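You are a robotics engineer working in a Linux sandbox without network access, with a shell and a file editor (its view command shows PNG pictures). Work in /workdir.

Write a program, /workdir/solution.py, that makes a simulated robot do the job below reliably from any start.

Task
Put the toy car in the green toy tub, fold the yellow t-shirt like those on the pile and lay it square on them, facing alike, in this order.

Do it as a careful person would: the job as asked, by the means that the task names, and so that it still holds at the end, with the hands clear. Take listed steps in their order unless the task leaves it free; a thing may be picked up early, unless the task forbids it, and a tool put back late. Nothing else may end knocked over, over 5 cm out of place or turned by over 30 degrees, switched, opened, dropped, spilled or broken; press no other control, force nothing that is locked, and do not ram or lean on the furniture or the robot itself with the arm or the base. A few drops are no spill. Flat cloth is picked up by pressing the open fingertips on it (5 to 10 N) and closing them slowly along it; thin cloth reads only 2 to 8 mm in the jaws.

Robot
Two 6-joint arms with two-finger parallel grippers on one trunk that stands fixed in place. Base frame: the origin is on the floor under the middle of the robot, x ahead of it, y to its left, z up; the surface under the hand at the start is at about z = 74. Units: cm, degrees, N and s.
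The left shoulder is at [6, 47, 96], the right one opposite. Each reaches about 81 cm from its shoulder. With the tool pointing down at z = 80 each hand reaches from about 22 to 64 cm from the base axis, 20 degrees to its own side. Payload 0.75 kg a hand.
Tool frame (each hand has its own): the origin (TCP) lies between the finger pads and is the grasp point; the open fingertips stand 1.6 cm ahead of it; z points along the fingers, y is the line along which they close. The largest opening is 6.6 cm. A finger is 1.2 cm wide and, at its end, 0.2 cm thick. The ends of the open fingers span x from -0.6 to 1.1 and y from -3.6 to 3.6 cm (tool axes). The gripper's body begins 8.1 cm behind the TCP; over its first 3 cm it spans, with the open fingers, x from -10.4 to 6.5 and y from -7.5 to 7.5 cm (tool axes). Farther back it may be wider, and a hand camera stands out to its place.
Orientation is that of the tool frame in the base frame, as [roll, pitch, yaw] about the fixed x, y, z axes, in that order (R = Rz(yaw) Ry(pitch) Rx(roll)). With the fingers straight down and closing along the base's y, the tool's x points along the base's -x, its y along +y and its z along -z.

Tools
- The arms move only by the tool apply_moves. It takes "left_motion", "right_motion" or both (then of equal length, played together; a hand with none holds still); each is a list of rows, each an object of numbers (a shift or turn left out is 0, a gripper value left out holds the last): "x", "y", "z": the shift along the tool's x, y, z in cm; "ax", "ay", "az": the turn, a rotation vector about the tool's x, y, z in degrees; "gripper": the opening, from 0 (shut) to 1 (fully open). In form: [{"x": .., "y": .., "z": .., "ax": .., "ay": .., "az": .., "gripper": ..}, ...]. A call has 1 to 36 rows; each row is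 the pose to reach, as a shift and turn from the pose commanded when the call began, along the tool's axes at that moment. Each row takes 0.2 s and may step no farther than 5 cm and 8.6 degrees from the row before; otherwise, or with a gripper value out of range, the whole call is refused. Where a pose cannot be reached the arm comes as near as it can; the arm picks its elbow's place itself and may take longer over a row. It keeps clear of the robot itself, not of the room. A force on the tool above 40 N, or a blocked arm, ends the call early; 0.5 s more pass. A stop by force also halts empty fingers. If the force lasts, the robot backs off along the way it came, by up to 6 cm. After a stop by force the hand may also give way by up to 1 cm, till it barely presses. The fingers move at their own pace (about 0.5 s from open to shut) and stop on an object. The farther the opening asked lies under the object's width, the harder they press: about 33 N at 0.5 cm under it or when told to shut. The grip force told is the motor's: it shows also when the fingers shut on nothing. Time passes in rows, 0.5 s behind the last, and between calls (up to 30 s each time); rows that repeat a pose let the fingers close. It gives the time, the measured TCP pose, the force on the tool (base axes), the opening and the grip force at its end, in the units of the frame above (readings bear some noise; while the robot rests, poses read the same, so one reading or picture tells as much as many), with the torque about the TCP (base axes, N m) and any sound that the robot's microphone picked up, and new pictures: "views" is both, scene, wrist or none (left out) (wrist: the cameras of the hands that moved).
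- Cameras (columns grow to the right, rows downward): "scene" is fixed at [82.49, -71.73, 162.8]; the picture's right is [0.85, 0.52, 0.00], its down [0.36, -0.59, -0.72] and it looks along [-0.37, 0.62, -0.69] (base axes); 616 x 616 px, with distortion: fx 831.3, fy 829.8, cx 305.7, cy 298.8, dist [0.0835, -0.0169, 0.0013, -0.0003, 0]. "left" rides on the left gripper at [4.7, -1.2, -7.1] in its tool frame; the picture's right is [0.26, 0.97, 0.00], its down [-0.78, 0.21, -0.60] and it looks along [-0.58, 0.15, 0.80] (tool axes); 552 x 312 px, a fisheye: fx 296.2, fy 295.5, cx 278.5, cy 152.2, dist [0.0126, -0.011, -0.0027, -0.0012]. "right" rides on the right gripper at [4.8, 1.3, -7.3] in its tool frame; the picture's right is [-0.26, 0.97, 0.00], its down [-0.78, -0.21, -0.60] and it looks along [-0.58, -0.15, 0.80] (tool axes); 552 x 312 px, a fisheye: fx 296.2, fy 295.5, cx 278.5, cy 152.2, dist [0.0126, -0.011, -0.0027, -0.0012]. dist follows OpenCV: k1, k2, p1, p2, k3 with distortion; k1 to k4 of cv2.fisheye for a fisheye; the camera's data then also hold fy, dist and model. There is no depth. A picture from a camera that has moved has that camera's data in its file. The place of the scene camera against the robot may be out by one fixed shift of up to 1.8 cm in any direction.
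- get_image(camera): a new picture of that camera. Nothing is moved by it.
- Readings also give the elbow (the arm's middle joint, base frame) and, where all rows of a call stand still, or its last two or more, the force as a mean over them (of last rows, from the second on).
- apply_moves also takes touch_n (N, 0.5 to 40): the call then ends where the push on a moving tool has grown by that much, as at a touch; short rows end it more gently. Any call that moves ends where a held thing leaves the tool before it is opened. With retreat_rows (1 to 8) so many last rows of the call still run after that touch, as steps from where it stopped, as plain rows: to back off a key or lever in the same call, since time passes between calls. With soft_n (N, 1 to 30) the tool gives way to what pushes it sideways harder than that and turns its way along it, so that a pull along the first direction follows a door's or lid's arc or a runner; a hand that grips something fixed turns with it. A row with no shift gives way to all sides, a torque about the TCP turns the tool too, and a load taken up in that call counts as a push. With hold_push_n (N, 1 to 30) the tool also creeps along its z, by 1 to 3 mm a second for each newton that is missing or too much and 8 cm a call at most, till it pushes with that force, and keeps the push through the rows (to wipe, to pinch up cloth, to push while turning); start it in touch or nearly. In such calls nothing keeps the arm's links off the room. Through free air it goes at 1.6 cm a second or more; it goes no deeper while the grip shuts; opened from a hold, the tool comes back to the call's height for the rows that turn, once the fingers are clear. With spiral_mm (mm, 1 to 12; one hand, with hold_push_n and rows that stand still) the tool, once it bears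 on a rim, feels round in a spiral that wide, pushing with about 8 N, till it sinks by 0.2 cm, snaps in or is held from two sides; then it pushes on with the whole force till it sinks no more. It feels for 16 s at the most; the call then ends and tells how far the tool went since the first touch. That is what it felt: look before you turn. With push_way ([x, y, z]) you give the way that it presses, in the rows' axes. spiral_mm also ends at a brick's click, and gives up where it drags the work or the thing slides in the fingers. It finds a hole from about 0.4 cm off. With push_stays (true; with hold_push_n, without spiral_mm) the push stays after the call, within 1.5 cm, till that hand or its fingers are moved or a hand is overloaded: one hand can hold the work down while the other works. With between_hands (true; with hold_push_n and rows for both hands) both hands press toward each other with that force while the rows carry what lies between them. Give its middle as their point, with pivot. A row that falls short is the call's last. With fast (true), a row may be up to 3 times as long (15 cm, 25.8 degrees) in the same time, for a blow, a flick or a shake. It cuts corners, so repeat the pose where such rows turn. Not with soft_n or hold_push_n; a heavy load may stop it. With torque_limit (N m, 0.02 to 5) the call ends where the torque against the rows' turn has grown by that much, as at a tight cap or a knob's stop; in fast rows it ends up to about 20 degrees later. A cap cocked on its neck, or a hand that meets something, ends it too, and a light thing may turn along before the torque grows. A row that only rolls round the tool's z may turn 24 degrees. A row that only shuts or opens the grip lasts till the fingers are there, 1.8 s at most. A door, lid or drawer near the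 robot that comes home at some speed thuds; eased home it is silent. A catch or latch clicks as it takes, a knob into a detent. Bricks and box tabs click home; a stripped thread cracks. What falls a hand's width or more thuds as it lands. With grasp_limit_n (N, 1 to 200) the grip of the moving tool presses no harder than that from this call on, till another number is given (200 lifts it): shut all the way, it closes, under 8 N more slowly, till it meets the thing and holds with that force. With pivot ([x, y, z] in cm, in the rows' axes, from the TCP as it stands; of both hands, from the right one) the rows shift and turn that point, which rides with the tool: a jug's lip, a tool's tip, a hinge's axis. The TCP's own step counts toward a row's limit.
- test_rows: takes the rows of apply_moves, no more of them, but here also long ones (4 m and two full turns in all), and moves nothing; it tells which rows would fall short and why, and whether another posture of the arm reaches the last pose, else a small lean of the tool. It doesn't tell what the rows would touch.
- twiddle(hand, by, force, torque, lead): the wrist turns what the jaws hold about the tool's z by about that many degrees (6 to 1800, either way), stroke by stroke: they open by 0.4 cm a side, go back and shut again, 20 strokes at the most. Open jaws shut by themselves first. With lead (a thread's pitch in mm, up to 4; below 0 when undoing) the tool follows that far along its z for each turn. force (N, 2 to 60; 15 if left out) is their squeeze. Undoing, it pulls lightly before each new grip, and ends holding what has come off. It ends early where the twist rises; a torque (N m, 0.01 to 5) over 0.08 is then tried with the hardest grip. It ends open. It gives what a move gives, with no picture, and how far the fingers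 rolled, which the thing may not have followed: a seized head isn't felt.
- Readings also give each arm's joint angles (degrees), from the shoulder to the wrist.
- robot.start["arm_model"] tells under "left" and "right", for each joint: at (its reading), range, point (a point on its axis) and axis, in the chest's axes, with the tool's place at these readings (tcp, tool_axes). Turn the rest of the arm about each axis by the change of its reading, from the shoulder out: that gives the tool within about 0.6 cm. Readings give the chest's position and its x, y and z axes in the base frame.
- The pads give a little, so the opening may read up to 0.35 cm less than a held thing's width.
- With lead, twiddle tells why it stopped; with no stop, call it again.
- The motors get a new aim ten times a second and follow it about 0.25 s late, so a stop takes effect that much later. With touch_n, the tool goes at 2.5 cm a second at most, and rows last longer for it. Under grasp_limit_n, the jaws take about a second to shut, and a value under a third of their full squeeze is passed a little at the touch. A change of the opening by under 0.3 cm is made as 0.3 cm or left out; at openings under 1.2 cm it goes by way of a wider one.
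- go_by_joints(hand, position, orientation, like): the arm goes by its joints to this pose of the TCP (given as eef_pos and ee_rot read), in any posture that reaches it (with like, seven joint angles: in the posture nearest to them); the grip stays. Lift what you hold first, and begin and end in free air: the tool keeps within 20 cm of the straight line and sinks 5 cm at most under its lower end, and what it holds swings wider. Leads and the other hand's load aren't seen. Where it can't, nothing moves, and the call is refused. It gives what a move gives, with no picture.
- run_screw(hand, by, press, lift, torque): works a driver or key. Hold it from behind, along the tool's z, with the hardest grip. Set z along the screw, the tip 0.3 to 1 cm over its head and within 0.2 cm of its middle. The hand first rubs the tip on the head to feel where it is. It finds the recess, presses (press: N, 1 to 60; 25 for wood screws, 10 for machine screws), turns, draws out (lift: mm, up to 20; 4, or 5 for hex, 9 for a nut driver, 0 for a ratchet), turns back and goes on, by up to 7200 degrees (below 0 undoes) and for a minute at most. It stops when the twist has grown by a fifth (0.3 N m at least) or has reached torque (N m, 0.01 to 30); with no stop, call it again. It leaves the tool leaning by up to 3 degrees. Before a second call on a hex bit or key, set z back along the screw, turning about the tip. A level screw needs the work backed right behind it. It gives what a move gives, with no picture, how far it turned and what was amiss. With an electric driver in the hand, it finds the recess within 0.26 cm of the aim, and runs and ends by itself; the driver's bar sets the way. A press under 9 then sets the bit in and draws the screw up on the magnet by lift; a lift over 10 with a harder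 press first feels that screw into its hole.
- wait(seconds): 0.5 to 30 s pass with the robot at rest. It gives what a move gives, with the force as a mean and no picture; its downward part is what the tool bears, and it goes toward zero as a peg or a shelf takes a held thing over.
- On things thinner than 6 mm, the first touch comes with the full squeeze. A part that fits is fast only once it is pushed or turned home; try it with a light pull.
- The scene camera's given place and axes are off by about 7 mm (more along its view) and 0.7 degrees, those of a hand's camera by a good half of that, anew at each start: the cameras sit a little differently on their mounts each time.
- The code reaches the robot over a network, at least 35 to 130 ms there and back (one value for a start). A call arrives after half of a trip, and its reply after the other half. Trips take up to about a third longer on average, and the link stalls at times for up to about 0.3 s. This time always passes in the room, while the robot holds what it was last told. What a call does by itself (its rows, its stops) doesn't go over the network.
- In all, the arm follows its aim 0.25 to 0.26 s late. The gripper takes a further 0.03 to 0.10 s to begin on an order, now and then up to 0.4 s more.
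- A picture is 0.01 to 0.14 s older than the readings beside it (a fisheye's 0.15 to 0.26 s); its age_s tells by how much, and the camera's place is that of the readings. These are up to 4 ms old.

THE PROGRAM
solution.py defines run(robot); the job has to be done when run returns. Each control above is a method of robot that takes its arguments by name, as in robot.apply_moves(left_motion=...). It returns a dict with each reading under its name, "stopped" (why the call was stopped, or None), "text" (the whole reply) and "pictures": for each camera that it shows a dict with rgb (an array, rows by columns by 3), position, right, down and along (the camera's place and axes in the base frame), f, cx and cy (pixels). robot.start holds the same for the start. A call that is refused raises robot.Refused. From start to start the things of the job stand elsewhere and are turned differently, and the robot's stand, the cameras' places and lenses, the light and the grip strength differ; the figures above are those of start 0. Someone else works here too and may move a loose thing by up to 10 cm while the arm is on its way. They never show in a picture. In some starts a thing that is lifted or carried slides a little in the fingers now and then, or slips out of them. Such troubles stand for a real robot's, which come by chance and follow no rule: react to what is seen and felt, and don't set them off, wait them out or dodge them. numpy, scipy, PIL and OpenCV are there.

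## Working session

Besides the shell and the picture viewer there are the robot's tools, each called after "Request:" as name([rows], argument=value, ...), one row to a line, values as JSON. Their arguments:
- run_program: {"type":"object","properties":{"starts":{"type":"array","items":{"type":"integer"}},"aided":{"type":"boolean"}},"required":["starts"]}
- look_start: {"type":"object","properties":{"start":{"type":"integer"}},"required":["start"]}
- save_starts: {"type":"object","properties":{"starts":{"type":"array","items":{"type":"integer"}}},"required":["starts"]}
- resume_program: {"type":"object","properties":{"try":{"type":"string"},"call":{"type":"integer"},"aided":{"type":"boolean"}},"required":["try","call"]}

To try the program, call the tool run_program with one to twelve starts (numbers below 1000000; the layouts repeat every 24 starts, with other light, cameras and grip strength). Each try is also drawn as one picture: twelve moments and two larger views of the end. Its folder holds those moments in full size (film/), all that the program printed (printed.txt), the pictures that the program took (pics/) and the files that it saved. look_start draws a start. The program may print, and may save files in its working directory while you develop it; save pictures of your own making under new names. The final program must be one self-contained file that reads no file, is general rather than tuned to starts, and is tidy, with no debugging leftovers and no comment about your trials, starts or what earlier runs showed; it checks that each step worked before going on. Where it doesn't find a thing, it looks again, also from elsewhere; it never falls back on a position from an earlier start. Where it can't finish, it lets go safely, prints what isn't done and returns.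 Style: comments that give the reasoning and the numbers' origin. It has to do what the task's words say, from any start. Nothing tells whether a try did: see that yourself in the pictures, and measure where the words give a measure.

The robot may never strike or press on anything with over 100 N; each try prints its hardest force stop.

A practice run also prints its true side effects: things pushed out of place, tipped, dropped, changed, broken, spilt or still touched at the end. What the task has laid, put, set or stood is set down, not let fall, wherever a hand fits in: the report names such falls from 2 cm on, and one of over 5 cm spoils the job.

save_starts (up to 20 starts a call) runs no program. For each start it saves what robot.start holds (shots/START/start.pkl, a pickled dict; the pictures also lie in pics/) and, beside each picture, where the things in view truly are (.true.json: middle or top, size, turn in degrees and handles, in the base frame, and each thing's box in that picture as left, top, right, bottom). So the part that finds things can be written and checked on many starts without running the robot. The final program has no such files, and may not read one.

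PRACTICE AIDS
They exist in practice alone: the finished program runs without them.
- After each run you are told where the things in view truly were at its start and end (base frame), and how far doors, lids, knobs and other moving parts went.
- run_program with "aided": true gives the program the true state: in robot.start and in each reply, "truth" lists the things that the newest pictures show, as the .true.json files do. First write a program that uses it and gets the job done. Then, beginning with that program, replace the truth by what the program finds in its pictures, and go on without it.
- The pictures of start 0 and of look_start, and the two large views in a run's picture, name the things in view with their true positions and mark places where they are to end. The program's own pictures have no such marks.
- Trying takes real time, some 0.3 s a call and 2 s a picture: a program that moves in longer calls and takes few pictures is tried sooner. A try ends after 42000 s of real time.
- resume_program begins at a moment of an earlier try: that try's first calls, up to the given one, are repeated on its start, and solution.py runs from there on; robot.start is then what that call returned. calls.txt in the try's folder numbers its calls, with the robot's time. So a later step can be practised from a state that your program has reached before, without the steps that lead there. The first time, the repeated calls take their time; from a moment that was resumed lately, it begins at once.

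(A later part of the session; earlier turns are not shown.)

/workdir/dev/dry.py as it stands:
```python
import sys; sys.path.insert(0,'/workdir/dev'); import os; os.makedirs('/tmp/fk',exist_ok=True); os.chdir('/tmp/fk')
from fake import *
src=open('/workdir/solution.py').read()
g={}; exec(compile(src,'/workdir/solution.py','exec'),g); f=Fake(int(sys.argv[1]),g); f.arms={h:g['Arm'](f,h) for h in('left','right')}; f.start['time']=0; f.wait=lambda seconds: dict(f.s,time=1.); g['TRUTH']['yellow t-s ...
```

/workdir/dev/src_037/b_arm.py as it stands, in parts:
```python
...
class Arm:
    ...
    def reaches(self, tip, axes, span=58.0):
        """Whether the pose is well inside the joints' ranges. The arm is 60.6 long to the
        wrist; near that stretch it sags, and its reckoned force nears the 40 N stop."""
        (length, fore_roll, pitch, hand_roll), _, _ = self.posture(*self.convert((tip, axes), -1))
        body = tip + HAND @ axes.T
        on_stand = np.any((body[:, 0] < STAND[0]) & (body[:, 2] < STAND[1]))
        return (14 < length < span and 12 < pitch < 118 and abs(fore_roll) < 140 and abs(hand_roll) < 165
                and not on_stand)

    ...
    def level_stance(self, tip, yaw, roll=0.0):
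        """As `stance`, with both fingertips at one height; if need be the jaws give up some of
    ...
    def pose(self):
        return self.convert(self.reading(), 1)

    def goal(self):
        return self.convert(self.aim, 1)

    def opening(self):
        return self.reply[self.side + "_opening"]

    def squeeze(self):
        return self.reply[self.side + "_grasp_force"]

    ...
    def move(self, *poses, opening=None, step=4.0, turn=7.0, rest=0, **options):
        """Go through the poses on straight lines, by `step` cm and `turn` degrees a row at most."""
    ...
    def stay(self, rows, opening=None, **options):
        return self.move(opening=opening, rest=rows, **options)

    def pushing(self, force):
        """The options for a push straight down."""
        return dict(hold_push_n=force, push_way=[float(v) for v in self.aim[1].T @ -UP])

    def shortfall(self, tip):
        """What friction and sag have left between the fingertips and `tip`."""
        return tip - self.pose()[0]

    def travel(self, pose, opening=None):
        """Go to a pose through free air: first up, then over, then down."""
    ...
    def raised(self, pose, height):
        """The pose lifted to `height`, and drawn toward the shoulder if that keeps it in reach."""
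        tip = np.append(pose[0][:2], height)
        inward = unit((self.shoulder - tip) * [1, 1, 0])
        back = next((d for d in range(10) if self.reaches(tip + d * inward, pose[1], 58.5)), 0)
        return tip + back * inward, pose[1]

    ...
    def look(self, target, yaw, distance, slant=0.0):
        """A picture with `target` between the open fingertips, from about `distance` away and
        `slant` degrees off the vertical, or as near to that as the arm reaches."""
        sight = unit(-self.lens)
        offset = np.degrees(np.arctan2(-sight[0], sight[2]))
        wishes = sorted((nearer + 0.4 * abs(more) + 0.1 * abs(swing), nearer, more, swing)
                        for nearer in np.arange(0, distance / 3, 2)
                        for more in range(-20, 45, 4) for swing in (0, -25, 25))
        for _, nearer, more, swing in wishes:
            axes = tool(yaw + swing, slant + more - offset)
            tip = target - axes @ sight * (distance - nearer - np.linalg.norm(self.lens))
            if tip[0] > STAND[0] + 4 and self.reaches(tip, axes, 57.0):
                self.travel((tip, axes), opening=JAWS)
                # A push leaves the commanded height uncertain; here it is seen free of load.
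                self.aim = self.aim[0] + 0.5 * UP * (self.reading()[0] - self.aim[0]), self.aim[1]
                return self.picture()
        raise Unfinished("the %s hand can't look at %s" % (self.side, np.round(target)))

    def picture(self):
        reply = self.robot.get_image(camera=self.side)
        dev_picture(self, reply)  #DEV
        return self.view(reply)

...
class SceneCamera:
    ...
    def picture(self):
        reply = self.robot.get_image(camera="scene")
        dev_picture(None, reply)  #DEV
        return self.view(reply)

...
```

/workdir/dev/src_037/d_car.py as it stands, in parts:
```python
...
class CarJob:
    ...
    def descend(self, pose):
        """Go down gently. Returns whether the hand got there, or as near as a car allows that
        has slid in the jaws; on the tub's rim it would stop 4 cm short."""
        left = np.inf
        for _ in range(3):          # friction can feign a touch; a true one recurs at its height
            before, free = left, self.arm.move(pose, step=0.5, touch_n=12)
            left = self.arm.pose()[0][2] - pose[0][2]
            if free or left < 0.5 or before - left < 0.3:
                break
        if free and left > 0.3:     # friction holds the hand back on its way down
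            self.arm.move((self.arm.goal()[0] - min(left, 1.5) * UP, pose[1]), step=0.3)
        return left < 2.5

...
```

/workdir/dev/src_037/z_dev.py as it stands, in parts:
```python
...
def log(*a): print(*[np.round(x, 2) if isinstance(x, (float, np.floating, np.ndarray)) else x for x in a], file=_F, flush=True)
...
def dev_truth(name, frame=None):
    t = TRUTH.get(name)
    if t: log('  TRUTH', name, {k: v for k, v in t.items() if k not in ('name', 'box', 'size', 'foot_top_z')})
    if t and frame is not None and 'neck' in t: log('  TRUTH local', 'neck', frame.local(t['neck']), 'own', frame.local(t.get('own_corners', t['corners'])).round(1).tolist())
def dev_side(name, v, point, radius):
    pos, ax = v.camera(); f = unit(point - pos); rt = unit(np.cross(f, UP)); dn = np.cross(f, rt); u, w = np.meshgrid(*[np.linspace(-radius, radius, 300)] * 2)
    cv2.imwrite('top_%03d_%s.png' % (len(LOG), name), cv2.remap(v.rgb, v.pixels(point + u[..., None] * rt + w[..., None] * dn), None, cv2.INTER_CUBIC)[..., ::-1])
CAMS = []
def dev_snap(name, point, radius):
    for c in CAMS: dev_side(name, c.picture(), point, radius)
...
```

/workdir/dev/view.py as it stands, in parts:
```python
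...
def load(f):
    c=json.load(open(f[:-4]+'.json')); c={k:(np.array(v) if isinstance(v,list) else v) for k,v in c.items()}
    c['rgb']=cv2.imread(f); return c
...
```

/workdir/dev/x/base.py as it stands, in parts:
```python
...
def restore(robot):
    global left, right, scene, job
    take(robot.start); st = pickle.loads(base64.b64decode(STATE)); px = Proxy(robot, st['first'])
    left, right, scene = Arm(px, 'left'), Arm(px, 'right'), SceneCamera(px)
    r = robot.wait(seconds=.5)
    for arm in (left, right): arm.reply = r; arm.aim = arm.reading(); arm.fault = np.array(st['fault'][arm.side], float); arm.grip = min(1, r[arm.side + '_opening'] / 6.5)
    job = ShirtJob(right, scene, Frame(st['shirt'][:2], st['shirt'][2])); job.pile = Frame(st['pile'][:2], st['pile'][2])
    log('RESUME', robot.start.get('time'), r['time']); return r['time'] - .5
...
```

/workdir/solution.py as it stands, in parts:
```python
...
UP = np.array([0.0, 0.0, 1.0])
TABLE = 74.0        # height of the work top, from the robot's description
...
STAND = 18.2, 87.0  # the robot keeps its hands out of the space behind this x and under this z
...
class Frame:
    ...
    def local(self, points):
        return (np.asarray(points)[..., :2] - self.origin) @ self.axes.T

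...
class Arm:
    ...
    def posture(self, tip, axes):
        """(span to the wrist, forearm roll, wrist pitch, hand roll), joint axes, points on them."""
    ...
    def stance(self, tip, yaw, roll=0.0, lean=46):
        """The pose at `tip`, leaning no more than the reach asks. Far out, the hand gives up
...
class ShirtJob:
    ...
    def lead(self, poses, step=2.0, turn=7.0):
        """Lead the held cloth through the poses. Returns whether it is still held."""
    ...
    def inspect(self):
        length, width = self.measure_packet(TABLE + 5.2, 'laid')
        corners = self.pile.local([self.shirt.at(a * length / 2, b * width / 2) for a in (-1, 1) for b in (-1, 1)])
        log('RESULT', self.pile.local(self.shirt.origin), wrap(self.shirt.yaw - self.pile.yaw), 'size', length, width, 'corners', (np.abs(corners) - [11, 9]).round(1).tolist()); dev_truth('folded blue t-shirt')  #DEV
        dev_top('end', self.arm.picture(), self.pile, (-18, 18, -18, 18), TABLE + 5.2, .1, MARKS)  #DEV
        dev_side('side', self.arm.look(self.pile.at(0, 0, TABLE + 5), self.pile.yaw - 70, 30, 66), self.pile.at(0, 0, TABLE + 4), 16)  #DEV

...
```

View /workdir/dev/s.jpg

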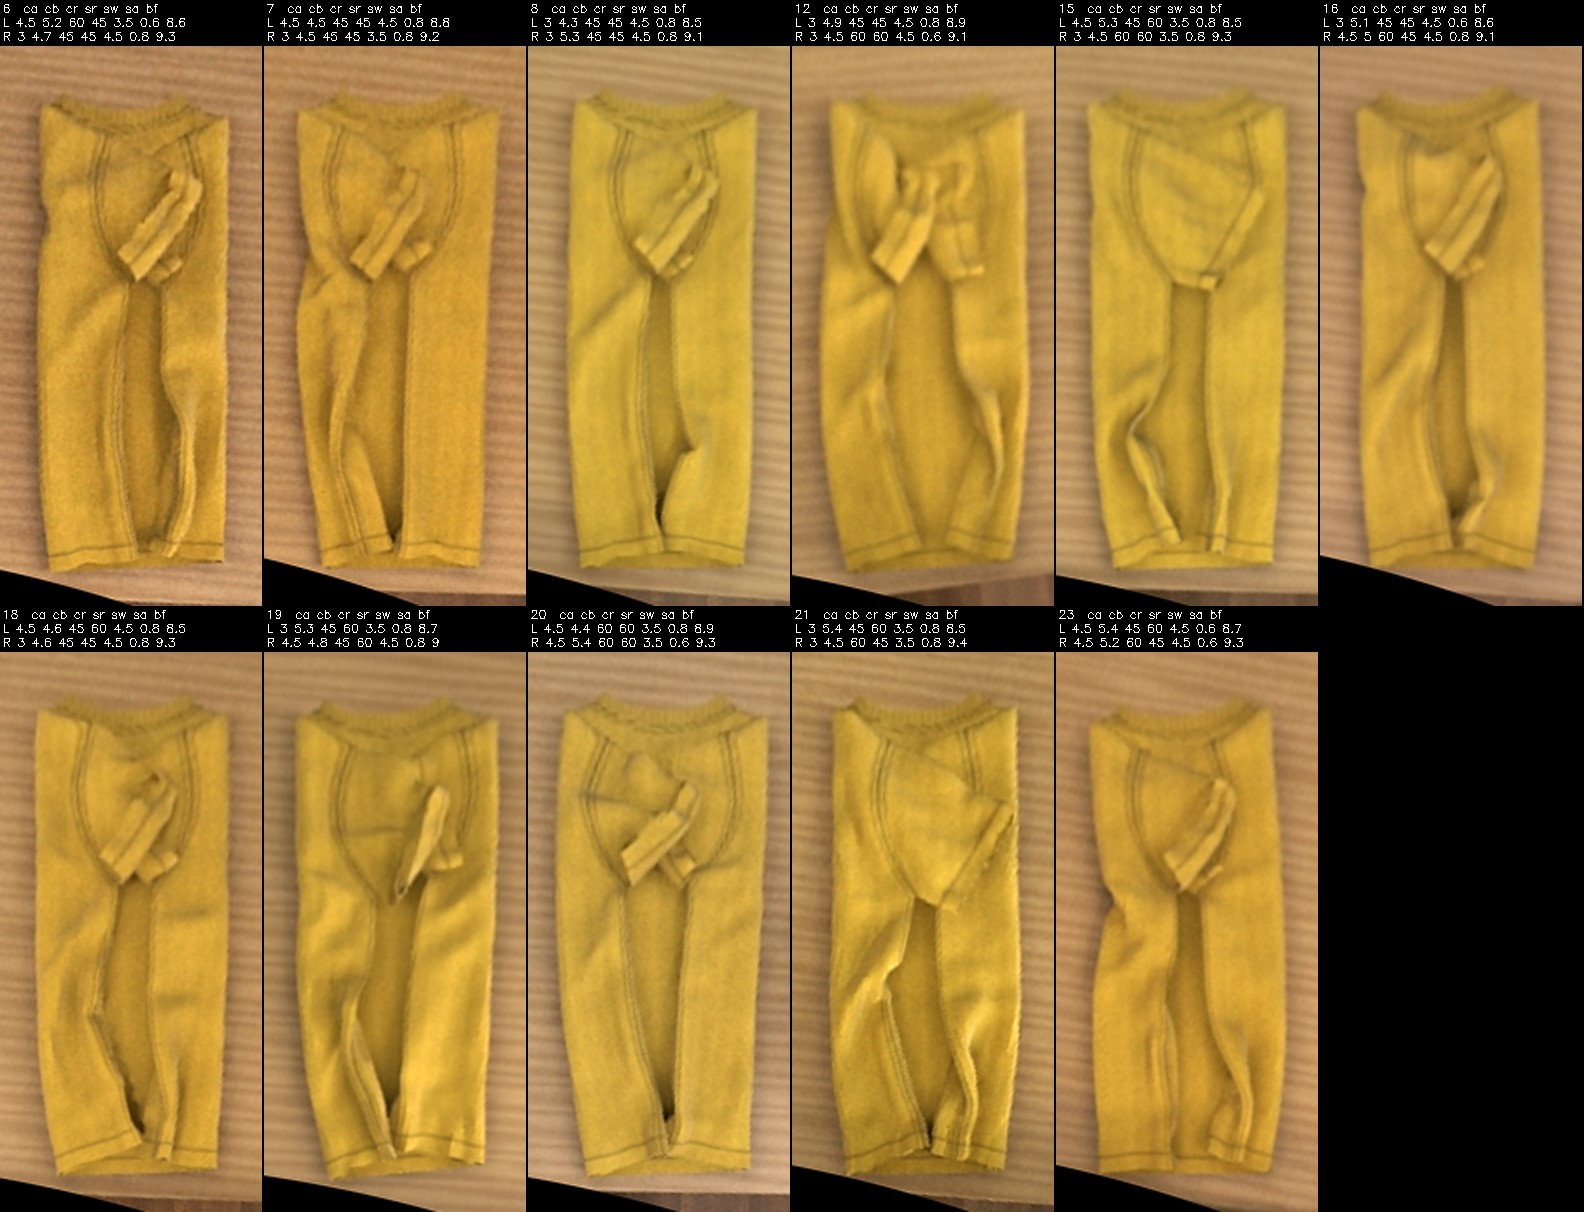

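```bash
cd /workdir && sed -n '64,70p' runs/037_start15/calls.txt | cut -c1-600; ls runs/037_start15 | head -30; cat dev/fake.py | head -80
```

```text
64 105.2 s apply_moves
65 111.8 s apply_moves
66 113.4 s apply_moves
67 118.3 s apply_moves
68 119.1 s apply_moves
69 120.3 s apply_moves
70 121.6 s apply_moves
calls.txt
film
film.png
log.txt
pics
printed.txt
solution.py
top_016_tub.png
top_018_car.png
top_023_tub.png
top_025_car.png
top_040_tub.png
top_045_pile.png
top_047_side-1.png
top_059_side-1.png
top_073_side-1.png
top_083_side1.png
top_093_side1.png
top_105_side1.png
top_107_strip.png
top_116_strip.png
top_129_pile.png
top_131_packet.png
top_139_lined.png
top_149_laid.png
top_150_end.png
top_152_side.png
"""kinematic stand-in with flat drawings of the things: checks that the program runs and its rows are legal"""
import pickle,sys,json,os,numpy as np,cv2
from scipy.spatial.transform import Rotation as Rot
PILES={3: (45.0, -66.0, 18.9), 5: (50.7, -63.5, 18.6), 10: (45.8, -66.8, -4.6), 11: (47.6, -73.6, 27.7), 12: (40.0, -51.2, -20.0), 16: (41.4, -64.3, -5), 22: (49.7, -69.2, 13), 2: (36.4, -68.0, -5.6), 8: (37.1, -62.3, 0), 9: (43.1, -59.9, -13), 0: (47.1, -66.6, -18.0), 23: (42.2, -67.8, -21), 13: (41.0, -63.6, 15.3), 14: (50.0, -62.2, 13.3), 4: (49.5, -59.2, -5.6), 1: (51.3, -60.0, 9.0), 17: (52.3, -63.6, 7.4)}
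class Fake:
    class Refused(Exception): pass
    def __init__(s,n,G):
        s.G=G; s.start=pickle.load(open(f'/workdir/shots/{n}/start.pkl','rb')); T={}
        for c in('scene','left','right'):
            for t in json.load(open(f'/workdir/shots/{n}/pics/000_{c}.true.json'))['things']: T[t['name']]=t
        F=G['Frame']; t=T['yellow t-shirt']; c=np.array(t['own_corners'])[:,:2]; o=(c[0]+c[1])/2; s.shirt=F(o,G['azimuth'](np.array(t['neck'][:2])-o))
        s.car=F(T['toy car']['centre'],T['toy car']['yaw']); s.tub=F(T['green toy tub']['centre'],T['green toy tub']['yaw']); p=PILES.get(n,(48,-67,10)); s.pile=F(p,p[2])
        s.s=dict(s.start); s.t=0; s.stage=0; s.rel={}; s.cams=s.start['pictures']; s.rays={}; s.held=None
        for h in('left','right'):
            p,R=s.pose(h); c=s.cams[h]; s.rel[h]=(R.inv().apply(c['position']-p),R.inv().apply([c['right'],c['down'],c['along']]))
        s.start=dict(s.start,pictures={c:s.get_image(c)['pictures'][c] for c in s.cams})
    def pose(s,h): return np.array(s.s[h+'_eef_pos']),Rot.from_euler('xyz',s.s[h+'_ee_rot'],degrees=True)
    def apply_moves(s,**k):
        for h in('left','right'):
            rows=k.get(h+'_motion')
            if not rows: continue
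            assert len(rows)<=36; n=len(rows)
            p0,R0=s.pose(h); d0=np.zeros(3);r0=Rot.identity(); was=s.s[h+'_opening']; tips=[]
            for r in rows:
                d=np.array([r.get(a,0) for a in'xyz']); q=Rot.from_rotvec(np.radians([r.get(a,0) for a in('ax','ay','az')]))
                assert np.linalg.norm(d-d0)<=5 and np.degrees((r0.inv()*q).magnitude())<=8.6,(d,d0); d0,r0=d,q
                assert 0<=r['gripper']<=1; s.s[h+'_opening']=max(.6 if h=='right' else 2.5,r['gripper']*6.6); s.s[h+'_grasp_force']=30.*(r['gripper']==0)
                tips.append((p0+R0.apply(d)+(R0*q).apply([0,0,1.6]),(R0*q).as_matrix()))
            bad=[i for i,t in enumerate(tips) if not s.arms[h].reaches(*t,59.6)]
            if bad: print('  !! reach',h,round(s.t),bad,np.round(tips[bad[0]][0]),np.round(s.arms[h].posture(*tips[bad[0]])[0]))
            s.s[h+'_eef_pos']=list(p0+R0.apply(d0)); s.s[h+'_ee_rot']=list((R0*r0).as_euler('xyz',degrees=True)); F=s.G['Frame']; tip=tips[-1][0]
            if 'hold_push_n' in k and was>6 and s.s[h+'_opening']>6 and tip[2]<77:
                q=(R0*r0*R0.inv()).as_rotvec()[2]; t0=p0+R0.apply([0,0,1.6]); s.shirt=F(tip+Rot.from_rotvec([0,0,q]).apply(np.append(s.shirt.origin,t0[2])-t0),s.shirt.yaw+np.degrees(q))
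            if h=='left' and was==2.5 and s.s[h+'_opening']>3: s.car=F(tip,s.tub.yaw)
            if h=='right' and was==.6 and s.s[h+'_opening']>2:
                s.stage+=1
                if s.stage==5: s.shirt=s.shirt.moved(s.shirt.local(tip)[0]-36+32,0)
                if s.stage==6: s.shirt=s.pile
        s.t+=.2*n+.6; s.s.update(time=round(s.t,1),stopped=None,text=''); return dict(s.s)
    def get_image(s,camera):
        G=s.G; c=dict(s.cams[camera])
        if camera!='scene':
            p,R=s.pose(camera); c['position']=p+R.apply(s.rel[camera][0]); c['right'],c['down'],c['along']=R.apply(s.rel[camera][1])
        class O: fault=np.zeros(6)
        v=G['View'](c,O,np.eye(6)); im=np.zeros_like(c['rgb']); im[:]=(170,135,92); S=G['SHIRT']; rect=lambda l,w:np.array([(-l,-w),(l,-w),(l,w),(-l,w),(-l,-w)])/2
        shape=[S,np.vstack([[(0,0),(0,-8),(10,-9)],S[2:]]),np.vstack([[(0,0),(0,-9),(43,-9)],S[6:]]),np.vstack([[(0,0),(0,-9),(43,-9)],S[6:-2],[(10,9),(0,8),(0,0)]]),np.vstack([[(0,0),(0,-9),(43,-9)],S[6:14],[(43,9),(0,9),(0,0)]]),G["FOLDED"]][min(s.stage,5)]
        for fr,ch,z,col in((s.pile,G['FOLDED'],77.7,(65,85,120)),(s.shirt,shape,74.3 if s.stage<6 else 79.2,(180,140,48)),(s.tub,rect(15,10),78.3,(80,125,30)),(s.car,rect(8.8,2.8),76.7,(130,45,38))):
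            pts=np.vstack([np.linspace(fr.at(*a,z),fr.at(*b,z),30) for a,b in zip(ch,ch[1:])]); uv=v.pixels(pts); uv=uv[uv[:,0]>-999]
            if len(uv)>3: cv2.fillPoly(im,[np.round(uv*16).astype(np.int32)],col,cv2.LINE_AA,4)
        if camera!='scene':
            for f in([(178,120),(186,140),(165,312),(0,312),(0,215)],[(360,72),(552,105),(552,312),(455,312),(362,100)]):
                f=np.array(f,np.int32)
                if camera=='left': f[:,0]=552-f[:,0]
                cv2.fillPoly(im,[f],(48,44,42))
        c['rgb']=im; return dict(stopped=None,text='',pictures={camera:c})
if __name__=='__main__':
    os.makedirs('/tmp/fk',exist_ok=True); os.chdir('/tmp/fk'); src=open('/workdir/solution.py').read()
    for n in sys.argv[1:]:
        g={}; exec(compile(src,'/workdir/solution.py','exec'),g); f=Fake(int(n),g); f.arms={h:g['Arm'](f,h) for h in('left','right')}; g['run'](f); print(n,'t',round(f.t),'stage',f.stage)
```

```bash
cd /workdir && mkdir -p /tmp/fk && cat > /tmp/q.py <<'E'
import os,pickle,numpy as np
os.chdir('/tmp/fk'); g={}; exec(open('/workdir/solution.py').read(),g)
class R: start=pickle.load(open('/workdir/shots/15/start.pkl','rb'))
arm=g['Arm'](R,'right'); print(R.start['arm_model']['right']['range'])
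for name,tip,yaw,roll in (('15',(62,-16.5,76.5),39,-60),('12',(55.8,-11.3,76.7),39,-60),('19',(64.2,-19.3,76.7),39,-60),('20',(66,-15.2,77.5),39,-60),('7',(68,-17.1,75.4),39,-45),('6ok',(68,-26,76.2),39,-45),('18ok',(62,-16.5,76.2),39,-45),('21ok',(57,-11.5,76.2),39,-45),('16ok',(57,-26,76.2),39,-45)):
    p=arm.stance(np.array(tip,float),yaw,roll); post,h,pv=arm.posture(*p); body=p[0]+g['HAND']@p[1].T
    print(name,np.round(post),'fingers',p[1][:,2].round(2),'wrist',pv[3].round(1),'elbow',pv[2].round(1),'low',body[:4,2].min().round(1))
E
python3 /tmp/q.py; for s in 7 12 15 19 20; do grep -B3 -A4 REACH runs/037_start$s/log.txt | grep lead | cut -c1-140; done
```

```text
[[-175.0, 175.0], [-104.0, 70.0], [0.0, 0.0], [2.0, 178.0], [-175.0, 175.0], [-105.0, 126.0], [-175.0, 175.0]]
15 [ 58. -72.  70.  57.] fingers [ 0.76 -0.49 -0.42] wrist [45.5 -5.9 85.6] elbow [ 27.1 -25.1  99.4] low 71.6
12 [ 58. -73.  77.  70.] fingers [ 0.8  -0.49 -0.35] wrist [38.6 -0.7 84.3] elbow [ 23.5 -22.1  98.8] low 70.8
19 [ 58. -74.  68.  56.] fingers [ 0.76 -0.51 -0.4 ] wrist [47.7 -8.4 85.3] elbow [ 28.3 -26.3  99.4] low 71.5
20 [ 58. -68.  56.  55.] fingers [ 0.8  -0.32 -0.51] wrist [48.7 -8.3 88.4] elbow [ 28.4 -26.7 100.7] low 73.9
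7 [ 58. -78.  52.  66.] fingers [ 0.85 -0.29 -0.44] wrist [ 49.7 -10.8  85. ] elbow [ 29.4 -27.6  99.2] low 70.9
6ok [ 58. -60.  61.  31.] fingers [ 0.64 -0.48 -0.6 ] wrist [ 54.2 -15.6  89.1] elbow [ 31.2 -30.5 101.3] low 74.5
18ok [ 58. -58.  65.  40.] fingers [ 0.67 -0.43 -0.61] wrist [47.6 -7.3 89.3] elbow [ 27.7 -26.2 101.5] low 74.4
21ok [ 58. -55.  69.  43.] fingers [ 0.66 -0.4  -0.64] wrist [42.8 -2.9 89.9] elbow [ 25.2 -24.  102. ] low 74.9
16ok [ 53. -51.  66.  25.] fingers [ 0.44 -0.55 -0.71] wrist [ 47.4 -14.1  91.5] elbow [ 27.9 -29.6 108.3] low 77.8
58 lead<turn_sleeve r 103.0 [ 68.  -17.1  75.4] err [ 0.1 -0.7  1.1] F [5.0, 3.1, 1.7] op 0.31 33.1  REACH
59 lead<turn_sleeve r 103.8 [ 68.  -17.1  75.4] err [ 0.  -0.6  0.4] F [6.2, 4.0, 0.5] op 0.31 32.8  REACH
60 lead<turn_sleeve r 104.6 [ 68.  -17.1  75.4] err [-0.  -0.5  0.3] F [5.4, 4.1, 1.2] op 0.31 33.2  REACH
58 lead<turn_sleeve r 106.5 [ 55.8 -11.3  76.7] err [ 0.5 -2.7  2.3] F [-3.7, -4.5, 3.9] op 0.29 26.7  REACH
59 lead<turn_sleeve r 107.4 [ 55.8 -11.3  76.7] err [ 0.  -1.9  1.7] F [2.4, 4.2, 1.6] op 0.29 25.9  REACH
60 lead<turn_sleeve r 108.2 [ 55.8 -11.3  76.7] err [-0.  -1.7  1.2] F [3.3, 3.7, 0.9] op 0.29 26.2  REACH
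67 lead<turn_sleeve r 118.3 [ 62.  -16.5  76.5] err [ 0.4 -4.3  2.9] F [0.9, 1.4, 3.0] op 0.32 27.4  REACH
68 lead<turn_sleeve r 119.1 [ 62.  -16.5  76.5] err [ 0.2 -3.8  2.6] F [2.4, 2.6, 2.2] op 0.32 27.1  REACH
69 lead<turn_sleeve r 120.3 [ 62.  -16.5  76.5] err [-0.  -1.3  0.9] F [-0.5, -0.9, 2.8] op 0.32 27.1  REACH
61 lead<turn_sleeve r 125.7 [ 64.2 -19.3  76.7] err [ 0.1 -4.1  2.9] F [-1.1, -3.0, 3.9] op 0.33 29.1  REACH
62 lead<turn_sleeve r 126.5 [ 64.2 -19.3  76.7] err [ 0.1 -3.6  2.5] F [4.0, 3.4, 0.2] op 0.33 28.0  REACH
63 lead<turn_sleeve r 127.4 [ 64.2 -19.3  76.7] err [-0.1 -3.2  2. ] F [4.8, 4.3, -0.6] op 0.33 29.1  REACH
61 lead<turn_sleeve r 112.7 [ 66.  -15.2  77.5] err [ 0.  -1.2  0.7] F [-2.0, -2.9, 3.6] op 0.32 23.0  REACH
62 lead<turn_sleeve r 113.7 [ 66.  -15.2  77.5] err [-0.1 -0.7  0.1] F [4.8, 4.3, 0.1] op 0.32 23.3  REACH
63 lead<turn_sleeve r 114.6 [ 66.  -15.2  77.5] err [-0.2 -0.7 -0.1] F [-0.1, -2.3, 0.6] op 0.32 23.0  REACH
```

```bash
cd /workdir && cat > dev/tz.py <<'E'
import sys,glob,re
for d in sorted(glob.glob(f'/workdir/runs/{sys.argv[1]}_start*'),key=lambda d:int(d.split('start')[-1])):
    out=[]; last=''
    for l in open(d+'/log.txt'):
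        if l.startswith(('TRACK','STRIP','PACKET')): last=l[0]
        m=re.search(r"TRUTH yellow t-shirt \{'centre': \[[^,]*, [^,]*, ([\d.]+)\].*'top_z': ([\d.]+)",l)
        if m and last:
            c,t=float(m[1]),float(m[2]); b=78.2 if c>78 else 74; out.append('%s%.1f/%.1f'%(last,t-b,c-b))
    print(d.split('start')[-1],' '.join(out))
E
python3 dev/tz.py 037
```

```text
3 
6 T0.8/0.2 T2.7/0.4 T2.7/0.4 T3.2/0.5 T3.6/0.5 T3.6/0.5 T3.4/0.7 T3.4/0.7 T3.6/0.8 S3.6/0.8 P5.3/1.4 P5.3/1.3 P5.2/1.7
7 T0.8/0.2 T2.8/0.4 T2.8/0.4 T2.7/0.5 T2.8/0.5 T2.8/0.5 T3.1/0.6 T3.1/0.6 T3.5/0.8 S3.5/0.8 P6.1/1.5 P5.0/1.4 P5.0/1.4 P5.3/1.6
8 T0.8/0.2 T2.8/0.4 T2.8/0.4 T3.2/0.5 T3.2/0.5 T3.1/0.6 T3.1/0.6 T3.6/0.8 S3.6/0.8 S3.3/0.8 P4.9/1.4 P5.1/1.3 P4.8/1.5
12 T0.8/0.2 T3.0/0.4 T3.0/0.4 T3.8/0.5 T3.6/0.5 T3.6/0.5 T3.4/0.7 T3.4/0.7 T3.6/0.9 S3.6/0.9 S3.8/0.8 P6.0/1.5 P5.7/1.4 P5.5/1.4 P5.4/1.3 P5.3/1.3 P4.8/1.6
15 T0.8/0.2 T3.1/0.4 T3.1/0.4 T3.1/0.5 T3.1/0.5 T3.1/0.5 T3.2/0.7 T3.2/0.7 T3.1/0.8 S3.1/0.8 S3.1/0.8 P6.4/1.5 P6.1/1.4 P4.5/1.3
16 T0.8/0.2 T2.8/0.4 T2.8/0.4 T3.1/0.5 T3.1/0.5 T3.2/0.6 T3.2/0.6 T3.7/0.9 S3.7/0.9 S3.7/0.8 P3.8/1.4 P3.6/1.3 P3.7/1.5
18 T0.8/0.2 T3.1/0.4 T3.1/0.4 T2.9/0.5 T2.9/0.5 T2.9/0.5 T3.0/0.7 T3.0/0.7 T3.2/0.8 S3.2/0.8 P4.4/1.3 P4.2/1.2 P4.4/1.6
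19 T0.8/0.2 T2.8/0.4 T2.8/0.4 T3.8/0.5 T3.8/0.5 T3.0/0.7 T3.0/0.7 T3.5/0.8 S3.5/0.8 P5.2/1.3 P5.1/1.3 P4.1/1.4
20 T0.8/0.2 T3.0/0.4 T3.0/0.4 T3.3/0.5 T3.1/0.5 T3.1/0.5 T3.1/0.6 T3.1/0.6 T4.0/0.8 S4.0/0.8 P3.9/1.2 P3.6/1.1 P3.8/1.4
21 T0.8/0.2 T2.7/0.4 T2.7/0.4 T3.3/0.5 T3.4/0.5 T3.4/0.5 T3.0/0.6 T3.0/0.6 T3.0/0.8 S3.0/0.8 S3.1/0.8 P5.5/1.4 P5.5/1.4 P5.2/1.3 P5.2/1.4
23 T0.8/0.2 T2.7/0.4 T2.7/0.4 T3.0/0.5 T3.0/0.5 T3.1/0.6 T3.1/0.6 T4.3/0.9 S4.3/0.9 S3.8/0.8 P4.8/1.4 P4.7/1.3 P3.8/1.4
```

```bash
cd /workdir && grep -h "descend" runs/027_*/log.txt runs/037_*/log.txt | grep stopped | cut -c1-112; grep -c "descend" runs/027_*/log.txt | tr '\n' ' '; ls dev/x; cat dev/x2.sh; cat dev/xb.py | head -40
```

```text
27 descend<deliver l 42.9 [57.1 14.8 74.7] err [-0.4 -0.2  1.4] F [4.7, -3.1, -2.7] op 2.54 33.3 stopped in row 
26 descend<deliver l 43.2 [65.2 18.4 75.9] err [-0.5 -0.4  1.1] F [5.1, -0.9, -2.7] op 2.58 26.7 stopped in row 
27 descend<deliver l 44.9 [47.6 14.3 75.5] err [-0.3 -0.7  1.9] F [1.7, -1.3, -1.1] op 2.54 32.9 stopped in row 
30 descend<deliver l 52.1 [34.   4.7 75.1] err [ 0.8 -0.1  1.7] F [-1.2, 1.3, 0.7] op 2.54 32.6 stopped in row 1
27 descend<deliver l 44.9 [63.5 23.7 74.8] err [-0.  -0.2  0.2] F [3.6, -0.7, -0.3] op 2.55 24.1 stopped in row 
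27 descend<deliver l 42.4 [58.8 25.4 75.7] err [-0.8 -0.6  2.7] F [6.6, -3.6, -1.6] op 2.56 22.9 stopped in row 
28 descend<deliver l 43.7 [58.8 25.4 75.7] err [-0.7 -0.6  2.4] F [10.0, -4.7, -3.1] op 2.56 22.9 stopped in row
29 descend<deliver l 45.7 [58.8 25.4 75.7] err [-0.3 -0.3  0.8] F [15.6, -6.9, -3.1] op 2.56 22.7 stopped in row
28 descend<deliver l 50.6 [43.4  9.1 75.7] err [-1.   0.   5.8] F [3.8, -4.8, -2.0] op 2.55 32.7 stopped in row 
29 descend<deliver l 52.4 [43.4  9.1 75.7] err [-0.8 -0.1  4.4] F [4.7, -5.3, -2.7] op 2.55 32.8 stopped in row 
30 descend<deliver l 53.8 [43.4  9.1 75.7] err [-0.8 -0.   4. ] F [-6.7, 9.5, -1.7] op 2.55 32.5 stopped in row 
27 descend<deliver l 43.5 [48.6 -1.2 75.3] err [0.1 0.1 1.3] F [-3.4, 2.3, -0.8] op 2.53 33.3 stopped in row 13 
runs/027_start0/log.txt:4 runs/027_start1/log.txt:3 runs/027_start10/log.txt:4 runs/027_start11/log.txt:4 runs/027_start12/log.txt:4 runs/027_start13/log.txt:5 runs/027_start14/log.txt:4 runs/027_start17/log.txt:4 runs/027_start2/log.txt:7 runs/027_start3/log.txt:4 runs/027_start4/log.txt:4 runs/027_start5/log.txt:3 b1.py
b2.py
base.py
f1.py
f2.py
h1.py
h2.py
h3.py
p1.py
p2.py
p3.py
s1.py
#!/bin/bash
# x2.sh exp variant stage(strip|packet|"x,y,yaw")
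cd /workdir; case $3 in strip) S="(24.6,-26.9,1.)";; packet) S="(39.05,-26.4,2.5)";; *) S="($3)";; esac
V=$2 python3 dev/xb.py $1.py 2 "$S" "(37,-67.9,-5)" && python3 dev/dry.py 2
"""xb.py exp.py start 'shirt x,y,yaw' 'pile x,y,yaw' [run] : builds an experiment for resume_program"""
import sys,glob,pickle,base64,re,numpy as np,os
exp,start=sys.argv[1],int(sys.argv[2]); run=sys.argv[5] if len(sys.argv)>5 else '011'
first=pickle.load(open(f'/workdir/shots/{start}/start.pkl','rb'))
first={k:v for k,v in first.items() if k!='pictures'}|{'pictures':{c:{'position':list(map(float,p['position']))} for c,p in first['pictures'].items()}}
log=open(f'/workdir/runs/{run}_start{start}/log.txt').read()
fault=[float(x) for x in re.search(r'CALIB \[[^\]]*\] \[([^\]]*)\]',log).group(1).split()]
st=dict(first=first,fault=dict(right=fault,left=[0]*15),shirt=eval(sys.argv[3]),pile=eval(sys.argv[4]))
import os; V=os.environ.get('V','0')
src=''.join(open(f).read() for f in sorted(glob.glob('/workdir/dev/src/*.py')))+'\nV = '+V+'\nSTATE = %r\n'%base64.b64encode(pickle.dumps(st,2))+open('/workdir/dev/x/base.py').read()+open('/workdir/dev/x/'+exp).read()
compile(src,'s','exec'); open('/workdir/solution.py','w').write(src)
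```

```bash
cd /workdir && cat dev/x/base.py dev/x/h3.py dev/x/p3.py dev/dry.py; grep -n "PILE\|PACKET\|measure_packet" runs/037_start20/log.txt runs/037_start16/log.txt | cut -c1-130
```

```text
# ---------------------------------------------------------------- experiment harness (dev only)
import base64, os
class Proxy:
    def __init__(s, robot, first): s._r, s.start = robot, first
    def __getattr__(s, k): return getattr(s._r, k)
def restore(robot):
    global left, right, scene, job
    take(robot.start); st = pickle.loads(base64.b64decode(STATE)); px = Proxy(robot, st['first'])
    left, right, scene = Arm(px, 'left'), Arm(px, 'right'), SceneCamera(px)
    r = robot.wait(seconds=.5)
    for arm in (left, right): arm.reply = r; arm.aim = arm.reading(); arm.fault = np.array(st['fault'][arm.side], float); arm.grip = min(1, r[arm.side + '_opening'] / 6.5)
    job = ShirtJob(right, scene, Frame(st['shirt'][:2], st['shirt'][2])); job.pile = Frame(st['pile'][:2], st['pile'][2])
    log('RESUME', robot.start.get('time'), r['time']); return r['time'] - .5
def snap(name, point, radius=17, cams=('scene', 'left')):
    for cam in cams:
        v = {'scene': scene, 'left': left, 'right': right}[cam].picture(); pos, ax = v.camera()
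        f = unit(point - pos); rt = unit(np.cross(f, UP)); dn = np.cross(f, rt); u, w = np.meshgrid(*[np.linspace(-radius, radius, 300)] * 2)
        cv2.imwrite('top_%03d_%s.png' % (len(LOG), name), cv2.remap(v.rgb, v.pixels(point + u[..., None] * rt + w[..., None] * dn), None, cv2.INTER_CUBIC)[..., ::-1])
def observer(point, where):
    f = unit(point - where); sight = unit(-left.lens); off = np.degrees(np.arctan2(-sight[0], sight[2]))
    left.travel((np.array(where, float), tool(azimuth(f), np.degrees(np.arccos(-f[2])) - off)), opening=JAWS)
def top(name, frame, z, box=(-6, 30, -18, 18), marks=()):
    v = right.look(frame.at((box[0] + box[1]) / 2, 0, z), frame.yaw, 40 if box[1] < 40 else 50, 5 if box[1] < 40 else 12); dev_top(name, v, frame, box, z, .12, marks)
    t = TRUTH.get('yellow t-shirt'); log('TOP', name, 'top_z', t['top_z'], 'centre', frame.local(t['centre']), t['centre'][2], 'neck', frame.local(t['neck']), t['neck'][2], 'own', np.c_[frame.local(t['own_corners']), np.array(t['own_corners'])[:, 2]].round(1).tolist(), 'corners', frame.local(t['corners']).round(1).tolist()); return v

def scoop(packet, tilt, a0, slide, opening):
    axes = tool(packet.yaw + 90, 0, -tilt); low = -np.sign(axes[2, 1]) * axes[:, 1] * (opening / 2 + .2)
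    at = lambda a, z: (packet.at(a, 0, TABLE + z) - low, axes)
    right.travel(at(a0, 4), opening=opening); right.move(at(a0, 2), step=2, rest=1)
    fix = right.shortfall(at(a0, 2)[0])
    right.move((at(a0, .2)[0] + fix, axes), step=1, rest=8, **right.pushing(3)); z0 = right.pose()[0][2]; log('TOUCH', z0 + low[2], packet.local(right.pose()[0] + low))
    if slide:
        right.move((np.append(right.goal()[0][:2], z0 + .1), axes), step=.4, rest=1); log('LIFTED', right.pose()[0][2] - z0)
        right.move((right.goal()[0] + slide * packet.ahead, axes), step=.7, touch_n=15); log('SLID', right.pose()[0][2] - z0, packet.local(right.pose()[0] + low))
    snap('sc', packet.at(3, 0, 77), 12, ('scene',))
    right.move((np.append(right.goal()[0][:2], z0 - .3), axes))
    tip = right.pose()[0]; right.stay(3, opening=0, grasp_limit_n=30); log('GRIP', right.opening(), right.squeeze())
    return tip
def hang_over(packet, pile, a0, k):
    yaw = packet.yaw + 90
    way = [(right.goal()[0] + 2 * UP, right.goal()[1])] + [right.stance(packet.at(a, 0, TABLE + z), yaw, r) for a, z, r in ((a0 + 3, 10, -20 * k), (a0 + 7, 19, 0), (a0 + 8, 27, 0))]
    job.lead(way); hang = way[-1][0]
    topz = TABLE + 4.2; over, turn = pile.at(13, 0, topz + 23), wrap(pile.yaw - packet.yaw) - 180
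    way = [right.stance(hang + (over - hang) * t, yaw + turn * t) for t in np.linspace(0, 1, 13)[1:]]
    job.lead(way[:6], turn=6); snap('hang', way[5][0] - 11 * UP, 16, ('left',)); job.lead(way[6:], turn=6)
    return yaw + turn, topz
def run(robot):
    restore(robot); packet, pile = job.shirt, job.pile; log('VARIANT', V); observer(np.array([45, -50, 88.]), np.array([42, 0, 97.]))
    start = scoop(packet, *((28, -.8, 0, 6.6), (50, -1.5, 4, 6.))[V])
    yaw, topz = hang_over(packet, pile, packet.local(start)[0], 1)
    end = -11.45 + 3; T = np.linspace(0, 1, 9)
    way = [right.stance(pile.at(13 + (end - 13) * t, 0, topz + 1.8 + 17.5 * (1 - t) ** 1.2), yaw, 50 * t) for t in T]
    job.lead(way[:5], step=1.5); snap('lay', pile.at(0, 0, 84), 16, ('left',)); job.lead(way[5:], step=1.5); snap('laid', pile.at(0, 0, 80), 16, ('scene',))
    right.stay(3, opening=3); tip, axes = right.goal(); right.move((tip - 5 * axes[:, 2], axes), (tip - 5 * axes[:, 2] + 4 * UP, axes), step=1.5)
    top('end', pile.moved(-11.45, 0), 80, marks=MARKS); snap('end', pile.at(0, 0, 80), 16, ('left',))

def run(robot):
    restore(robot); log('VARIANT', V); CAMS.append(scene); job.pile = pile = Frame([36.35, -68.03], -5.64); packet, arm = job.shirt, right
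    Q = dict(ga=0, gb=2.3, gt=16, gf=7, r=55, be=-7.5, ze=7.5, back=0, ow=4, mode='along', z1=10, z2=11.5, z3=10, gw=6.6, tamp=0); Q.update(V)
    start = job.pinch(packet.at(Q['ga'], 19.44 / 2 - Q['gb'], TABLE + 1.5), packet.yaw, Q['gw'], Q['gf'], -Q['gt'])
    a, b = pile.local(start); r = Q['r']
    marks = [(b, 3, 0), (b - 4, 8, 30), (b - 12, Q['z1'], 55), (6, Q['z2'], 55), (-1, max(Q['z3'], Q['ze']), (55 + r) / 2), (Q['be'], Q['ze'], r), (Q['be'] + Q['back'] + .01, Q['ze'], r)]
    way = [arm.stance(pile.at(a + (Q['ga'] - a) * min(1, k / 3), b, TABLE + z), pile.yaw, roll, 8) for k, (b, z, roll) in enumerate(marks)]
    job.lead(way, step=1.5); dev_side('own', arm.picture(), pile.at(0, -5, 80), 14); dev_snap('w', pile.at(0, 0, 81), 17)
    log('END off', pile.local(arm.pose()[0]), arm.pose()[0][2] - TABLE)
    if Q['mode'] == 'along': job.let_go(None, Q['ow'])
    else:
        tip, axes = arm.goal(); low = -np.sign(axes[2, 1]) * axes[:, 1] * (Q['ow'] - .7) / 2
        if Q['mode'] == 'keep':   # lower finger stays, then up
            arm.move((tip - low, axes), opening=Q['ow'], step=1.2, rest=2); tip = tip - low
            arm.move((tip + 6 * UP - 1.5 * pile.left, axes), step=2)
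        else:
            arm.stay(3, opening=Q['ow']); arm.move((tip + 6 * UP, axes), step=2)
    job.shirt = pile; job.inspect()
    if Q['tamp']:
        e = seen_edge([arm.look(pile.at(0, 0, TABLE + 5), pile.yaw, 44, 5)], 'yellow', TABLE + 5.2)[0]; L = pile.local(e); a, b = L[L[:, 1].argmin()]; log('PEAK', a, b)
        P0 = lambda b, z: arm.stance(pile.at(a, b, TABLE + z), pile.yaw + 90)
        arm.travel(P0(b - 2, 10), opening=3); arm.move(P0(b - 2, 4.6), P0(-8.5, 4.8), P0(-10, 5), P0(-10.5, 11), step=1); job.shirt = pile; job.inspect()
import sys; sys.path.insert(0,'/workdir/dev'); import os; os.makedirs('/tmp/fk',exist_ok=True); os.chdir('/tmp/fk')
from fake import *
src=open('/workdir/solution.py').read()
g={}; exec(compile(src,'/workdir/solution.py','exec'),g); f=Fake(int(sys.argv[1]),g); f.arms={h:g['Arm'](f,h) for h in('left','right')}; f.start['time']=0; f.wait=lambda seconds: dict(f.s,time=1.); g['TRUTH']['yellow t-shirt']=dict(top_z=0,centre=[0,0,0],neck=[0,0,0],own_corners=[[0,0,0]],corners=[[0,0,0]]); g['run'](f); print('dry',round(f.t))
runs/037_start20/log.txt:38:PILE [ 48.73 -54.12] 3.15 1.0 [0.69 0.18]
runs/037_start20/log.txt:151:PILE [ 48.79 -54.13] 3.13 1.0 [0.68 0.15]
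runs/037_start20/log.txt:153:114 look<measure_packet r 221.5 [ 48.7 -26.6 104.1] err [-0.8  0.1  0.7] F [-11.2, -6.5, -4.5] op 6.5
runs/037_start20/log.txt:154:PACKET [ 63.51 -30.09] -0.34 size 22.14 19.03
runs/037_start20/log.txt:165:122 look<measure_packet r 237.4 [ 39.7 -27.7 107.1] err [-0.5 -0.2  0. ] F [-8.4, -6.2, -5.7] op 6.59
runs/037_start20/log.txt:166:PACKET [ 46.94 -31.53] 2.63 size 22.36 19.04
runs/037_start20/log.txt:181:132 look<measure_packet r 261.4 [ 38.6 -51.5 111. ] err [-0.3 -0.1 -0.9] F [0.9, -1.3, -2.5] op 6.59 
runs/037_start20/log.txt:182:PACKET [ 48.56 -55.16] 3.63 size 21.31 20.12
runs/037_start16/log.txt:37:PILE [ 40.97 -64.04] -4.37 1.0 [-0.14 -0.58]
runs/037_start16/log.txt:152:PILE [ 40.89 -64.04] -4.38 1.0 [-0.17 -0.62]
runs/037_start16/log.txt:154:116 look<measure_packet r 218.2 [ 44.1 -25.9 106.3] err [ 0.  -0.1  0.7] F [-11.4, -5.3, -7.2] op 6.5
runs/037_start16/log.txt:155:PACKET [ 56.73 -28.66] 8.41 size 21.9 17.39
runs/037_start16/log.txt:166:124 look<measure_packet r 234.2 [ 37.8 -33.6 108. ] err [ 0.1 -0.3  0.1] F [-9.1, -4.2, -6.5] op 6.59
runs/037_start16/log.txt:167:PACKET [ 42.26 -38.16] -3.88 size 22.26 17.31
runs/037_start16/log.txt:183:135 look<measure_packet r 258.5 [ 33.7 -60.1 111.9] err [ 0.2 -0.3 -0.9] F [-0.7, -0.4, -5.0] op 6.55
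runs/037_start16/log.txt:184:PACKET [ 40.82 -64.59] -2.88 size 21.65 19.61
```

```bash
cd /workdir && python3 - <<'E'
import re
p='dev/src/b_arm.py'; s=open(p).read()
s=s.replace('''        return (14 < length < span and 12 < pitch < 118 and abs(fore_roll) < 140 and abs(hand_roll) < 165
                and not on_stand)''','''        return (14 < length < span and 12 < pitch < 118 and abs(fore_roll) < 140 and abs(hand_roll) < 165
                and not on_stand and body[:4, 2].min() > TABLE + 0.2)''')
s=s.replace("if tip[0] > STAND[0] + 4 and self.reaches","if tip[0] > min(STAND[0] + 4, target[0] - 1) and self.reaches")
open(p,'w').write(s)
p='dev/src/d_car.py'; s=open(p).read()
s=s.replace('''        left = np.inf
        for _ in range(3):          # friction can feign a touch; a true one recurs at its height
            before, free = left, self.arm.move(pose, step=0.5, touch_n=12)
            left = self.arm.pose()[0][2] - pose[0][2]
            if free or left < 0.5 or before - left < 0.3:
                break
''','''        for _ in range(8):          # friction can feign a touch, but not an upward force over 6 N
            free = self.arm.move(pose, step=0.5, touch_n=12)
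            left = self.arm.pose()[0][2] - pose[0][2]
            if free or left < 0.5 or self.arm.reply["left_force"][2] > 6:
                break
''')
open(p,'w').write(s)
p='dev/src/z_dev.py'; s=open(p).read()
s=s.replace("('name', 'box', 'size', 'foot_top_z')","('name', 'box', 'foot_top_z')")
open(p,'w').write(s)
E
cat > dev/xr.py <<'E'
"""xr.py run start call exp V : builds an experiment for resume_program, state taken from that try's log"""
import sys,glob,pickle,base64,re,os
run,start,call,exp,V=sys.argv[1:6]; call=int(call)
first=pickle.load(open(f'/workdir/shots/{int(start)%24}/start.pkl','rb'))
first={k:v for k,v in first.items() if k!='pictures'}|{'pictures':{c:{'position':list(map(float,p['position']))} for c,p in first['pictures'].items()}}
log=open(f'/workdir/runs/{run}_start{start}/log.txt').read()
fault=[float(x) for x in re.search(r'CALIB \[[^\]]*\] \[([^\]]*)\]',log).group(1).split()]
st=dict(first=first,fault=dict(right=fault,left=[0]*15),size=None)
for l in log.split('\n'):
    m=re.match(r'(\d+) \w+<',l)
    if m and int(m[1])>call: break
    n=[float(x) for x in re.findall(r'-?\d+\.?\d*',l)]
    if l.startswith('PILE'): st['pile']=n[:3]
    if l.startswith(('TRACK','STRIP','PACKET')): st['shirt']=n[:3]
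    if l.startswith('PACKET'): st['size']=n[3:5]
print(st['pile'],st['shirt'],st['size'])
src=''.join(open(f).read() for f in sorted(glob.glob('/workdir/dev/src/*.py')))+'\nV = '+V+'\nSIZE = %r\nSTATE = %r\n'%(st['size'],base64.b64encode(pickle.dumps(st,2)))+open('/workdir/dev/x/base.py').read()+open('/workdir/dev/x/'+exp+'.py').read()
compile(src,'s','exec'); open('/workdir/solution.py','w').write(src)
os.system(f'python3 /workdir/dev/dry.py {int(start)%24}')
E
cat > dev/x/k1.py <<'E'

def run(robot):
    restore(robot); log('VARIANT', V); CAMS.append(scene); pile, packet, arm = job.pile, job.shirt, right; length, width = SIZE
    Q = dict(ga=11.8, tilt=50, gap=1.2, under=2., ow=6.6, far=-7., back=2, ze=7.5, z3=10); Q.update(V); along = Q['ga']
    _, axes = arm.level_stance(packet.at(along - length / 2, width / 2, TABLE + 2.8), packet.yaw, -Q['tilt'])
    low = -np.sign(axes[2, 1]) * axes[:, 1] * (Q['ow'] / 2 + .2)
    at = lambda b, z: (packet.at(along - length / 2, width / 2 + b, TABLE + z) - low, axes)
    arm.travel(at(Q['gap'], 5), opening=Q['ow']); arm.move(at(Q['gap'], 1.5), step=2, rest=1)
    fix = arm.shortfall(at(Q['gap'], 1.5)[0]) * [1, 1, 0]
    arm.move((at(Q['gap'], .5)[0] + fix, axes), step=1, rest=8, **arm.pushing(3)); z0 = arm.pose()[0][2]; log('TOUCH', z0 + low[2], packet.local(arm.pose()[0] + low), axes[:, 2])
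    arm.move((np.append(arm.goal()[0][:2], z0 + .1), axes), step=.4, rest=1); log('LIFTED', arm.pose()[0][2] - z0)
    arm.move((arm.goal()[0] - (Q['gap'] + Q['under']) * packet.left, axes), step=.7); log('SLID', arm.pose()[0][2] - z0, packet.local(arm.pose()[0] + low))
    dev_side('own', arm.picture(), packet.at(along - length / 2, width / 2 - 3, 75), 10)
    start = arm.pose()[0]; arm.stay(4, opening=0, grasp_limit_n=30); log('GRIP', arm.opening(), arm.squeeze())
    dev_side('own', arm.picture(), packet.at(along - length / 2, width / 2 - 3, 75), 10)
    a, b = pile.local(start); far = Q['far']
    marks = [(b, 4.5, -Q['tilt'] + 15), (b - 4, 8.5, 10), (b - 12, 10, 55), (6, 11.5, 55), (-1, Q['z3'], 55), (far, Q['ze'], 55), (far + Q['back'] + .01, 7.5, 55)]
    way = [arm.stance(pile.at(a + (along - 11.2 - a) * min(1, k / 3), b, TABLE + z), pile.yaw, roll, 8) for k, (b, z, roll) in enumerate(marks)]
    job.lead(way, step=1.5); dev_snap('w', pile.at(0, 0, 81), 17)
    log('END off', pile.local(arm.pose()[0]), arm.pose()[0][2] - TABLE, arm.opening())
    tip, axes = arm.goal(); tip = tip + 1.6 * np.sign(axes[2, 1]) * axes[:, 1]
    arm.move((tip, axes), opening=4.0, step=1.2, rest=2)
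    arm.move((tip - Q.get('out', 3) * pile.left + .5 * UP, axes), arm.raised((tip - (Q.get('out', 3) + 1) * pile.left, axes), tip[2] + 6), step=1.5)
    job.shirt = pile; job.inspect()
E
python3 dev/xr.py 037 20 123 k1 "dict()"
```

```text
dry 28
[48.79, -54.13, 3.13] [46.94, -31.53, 2.63] [22.36, 19.04]
```

Request:
resume_program(try="037_start20", call=123, aided=true)

```text
start 20: the program ran to its end; ended at 274 s after 19 calls; force stops 0; side effects: none; picture: runs/038_start20/film.png
truly, at the start (base frame, cm): toy car middle [41.7, 21.5, 76.2], turned -153.0 degrees; toy tub top [59.2, 24.4, 74.4], turned -94.0 degrees; yellow t-shirt middle [58.1, -18.9, 74.2], its own corners (two of the hem, then the upper outer ends) [[37.2, -38.3, 74.2], [33.1, -5.2, 74.2], [66.4, 7.5, 74.3], [72.6, -42.6, 74.3]], the middle of its top edge [78.2, -16.5, 74.2], 100% lying open; green toy tub middle [59.2, 24.4, 76.2], turned -94.0 degrees
truly, at the end (base frame, cm): toy car middle [58.7, 25.1, 76.6], turned -96.0 degrees; toy tub top [59.2, 24.4, 74.4], turned -94.0 degrees; yellow t-shirt middle [47.5, -53.2, 79.5], its own corners (two of the hem, then the upper outer ends) [[57.0, -52.0, 78.8], [57.1, -55.4, 78.6], [51.2, -50.6, 79.5], [52.7, -53.0, 79.7]], the middle of its top edge [58.0, -51.7, 78.6], 26% lying open; folded blue t-shirt middle [48.9, -55.3, 77.1], turned -88.0 degrees; folded red t-shirt middle [49.8, -54.1, 75.0], turned -91.0 degrees; green toy tub middle [59.2, 24.4, 76.2], turned -94.0 degrees
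```

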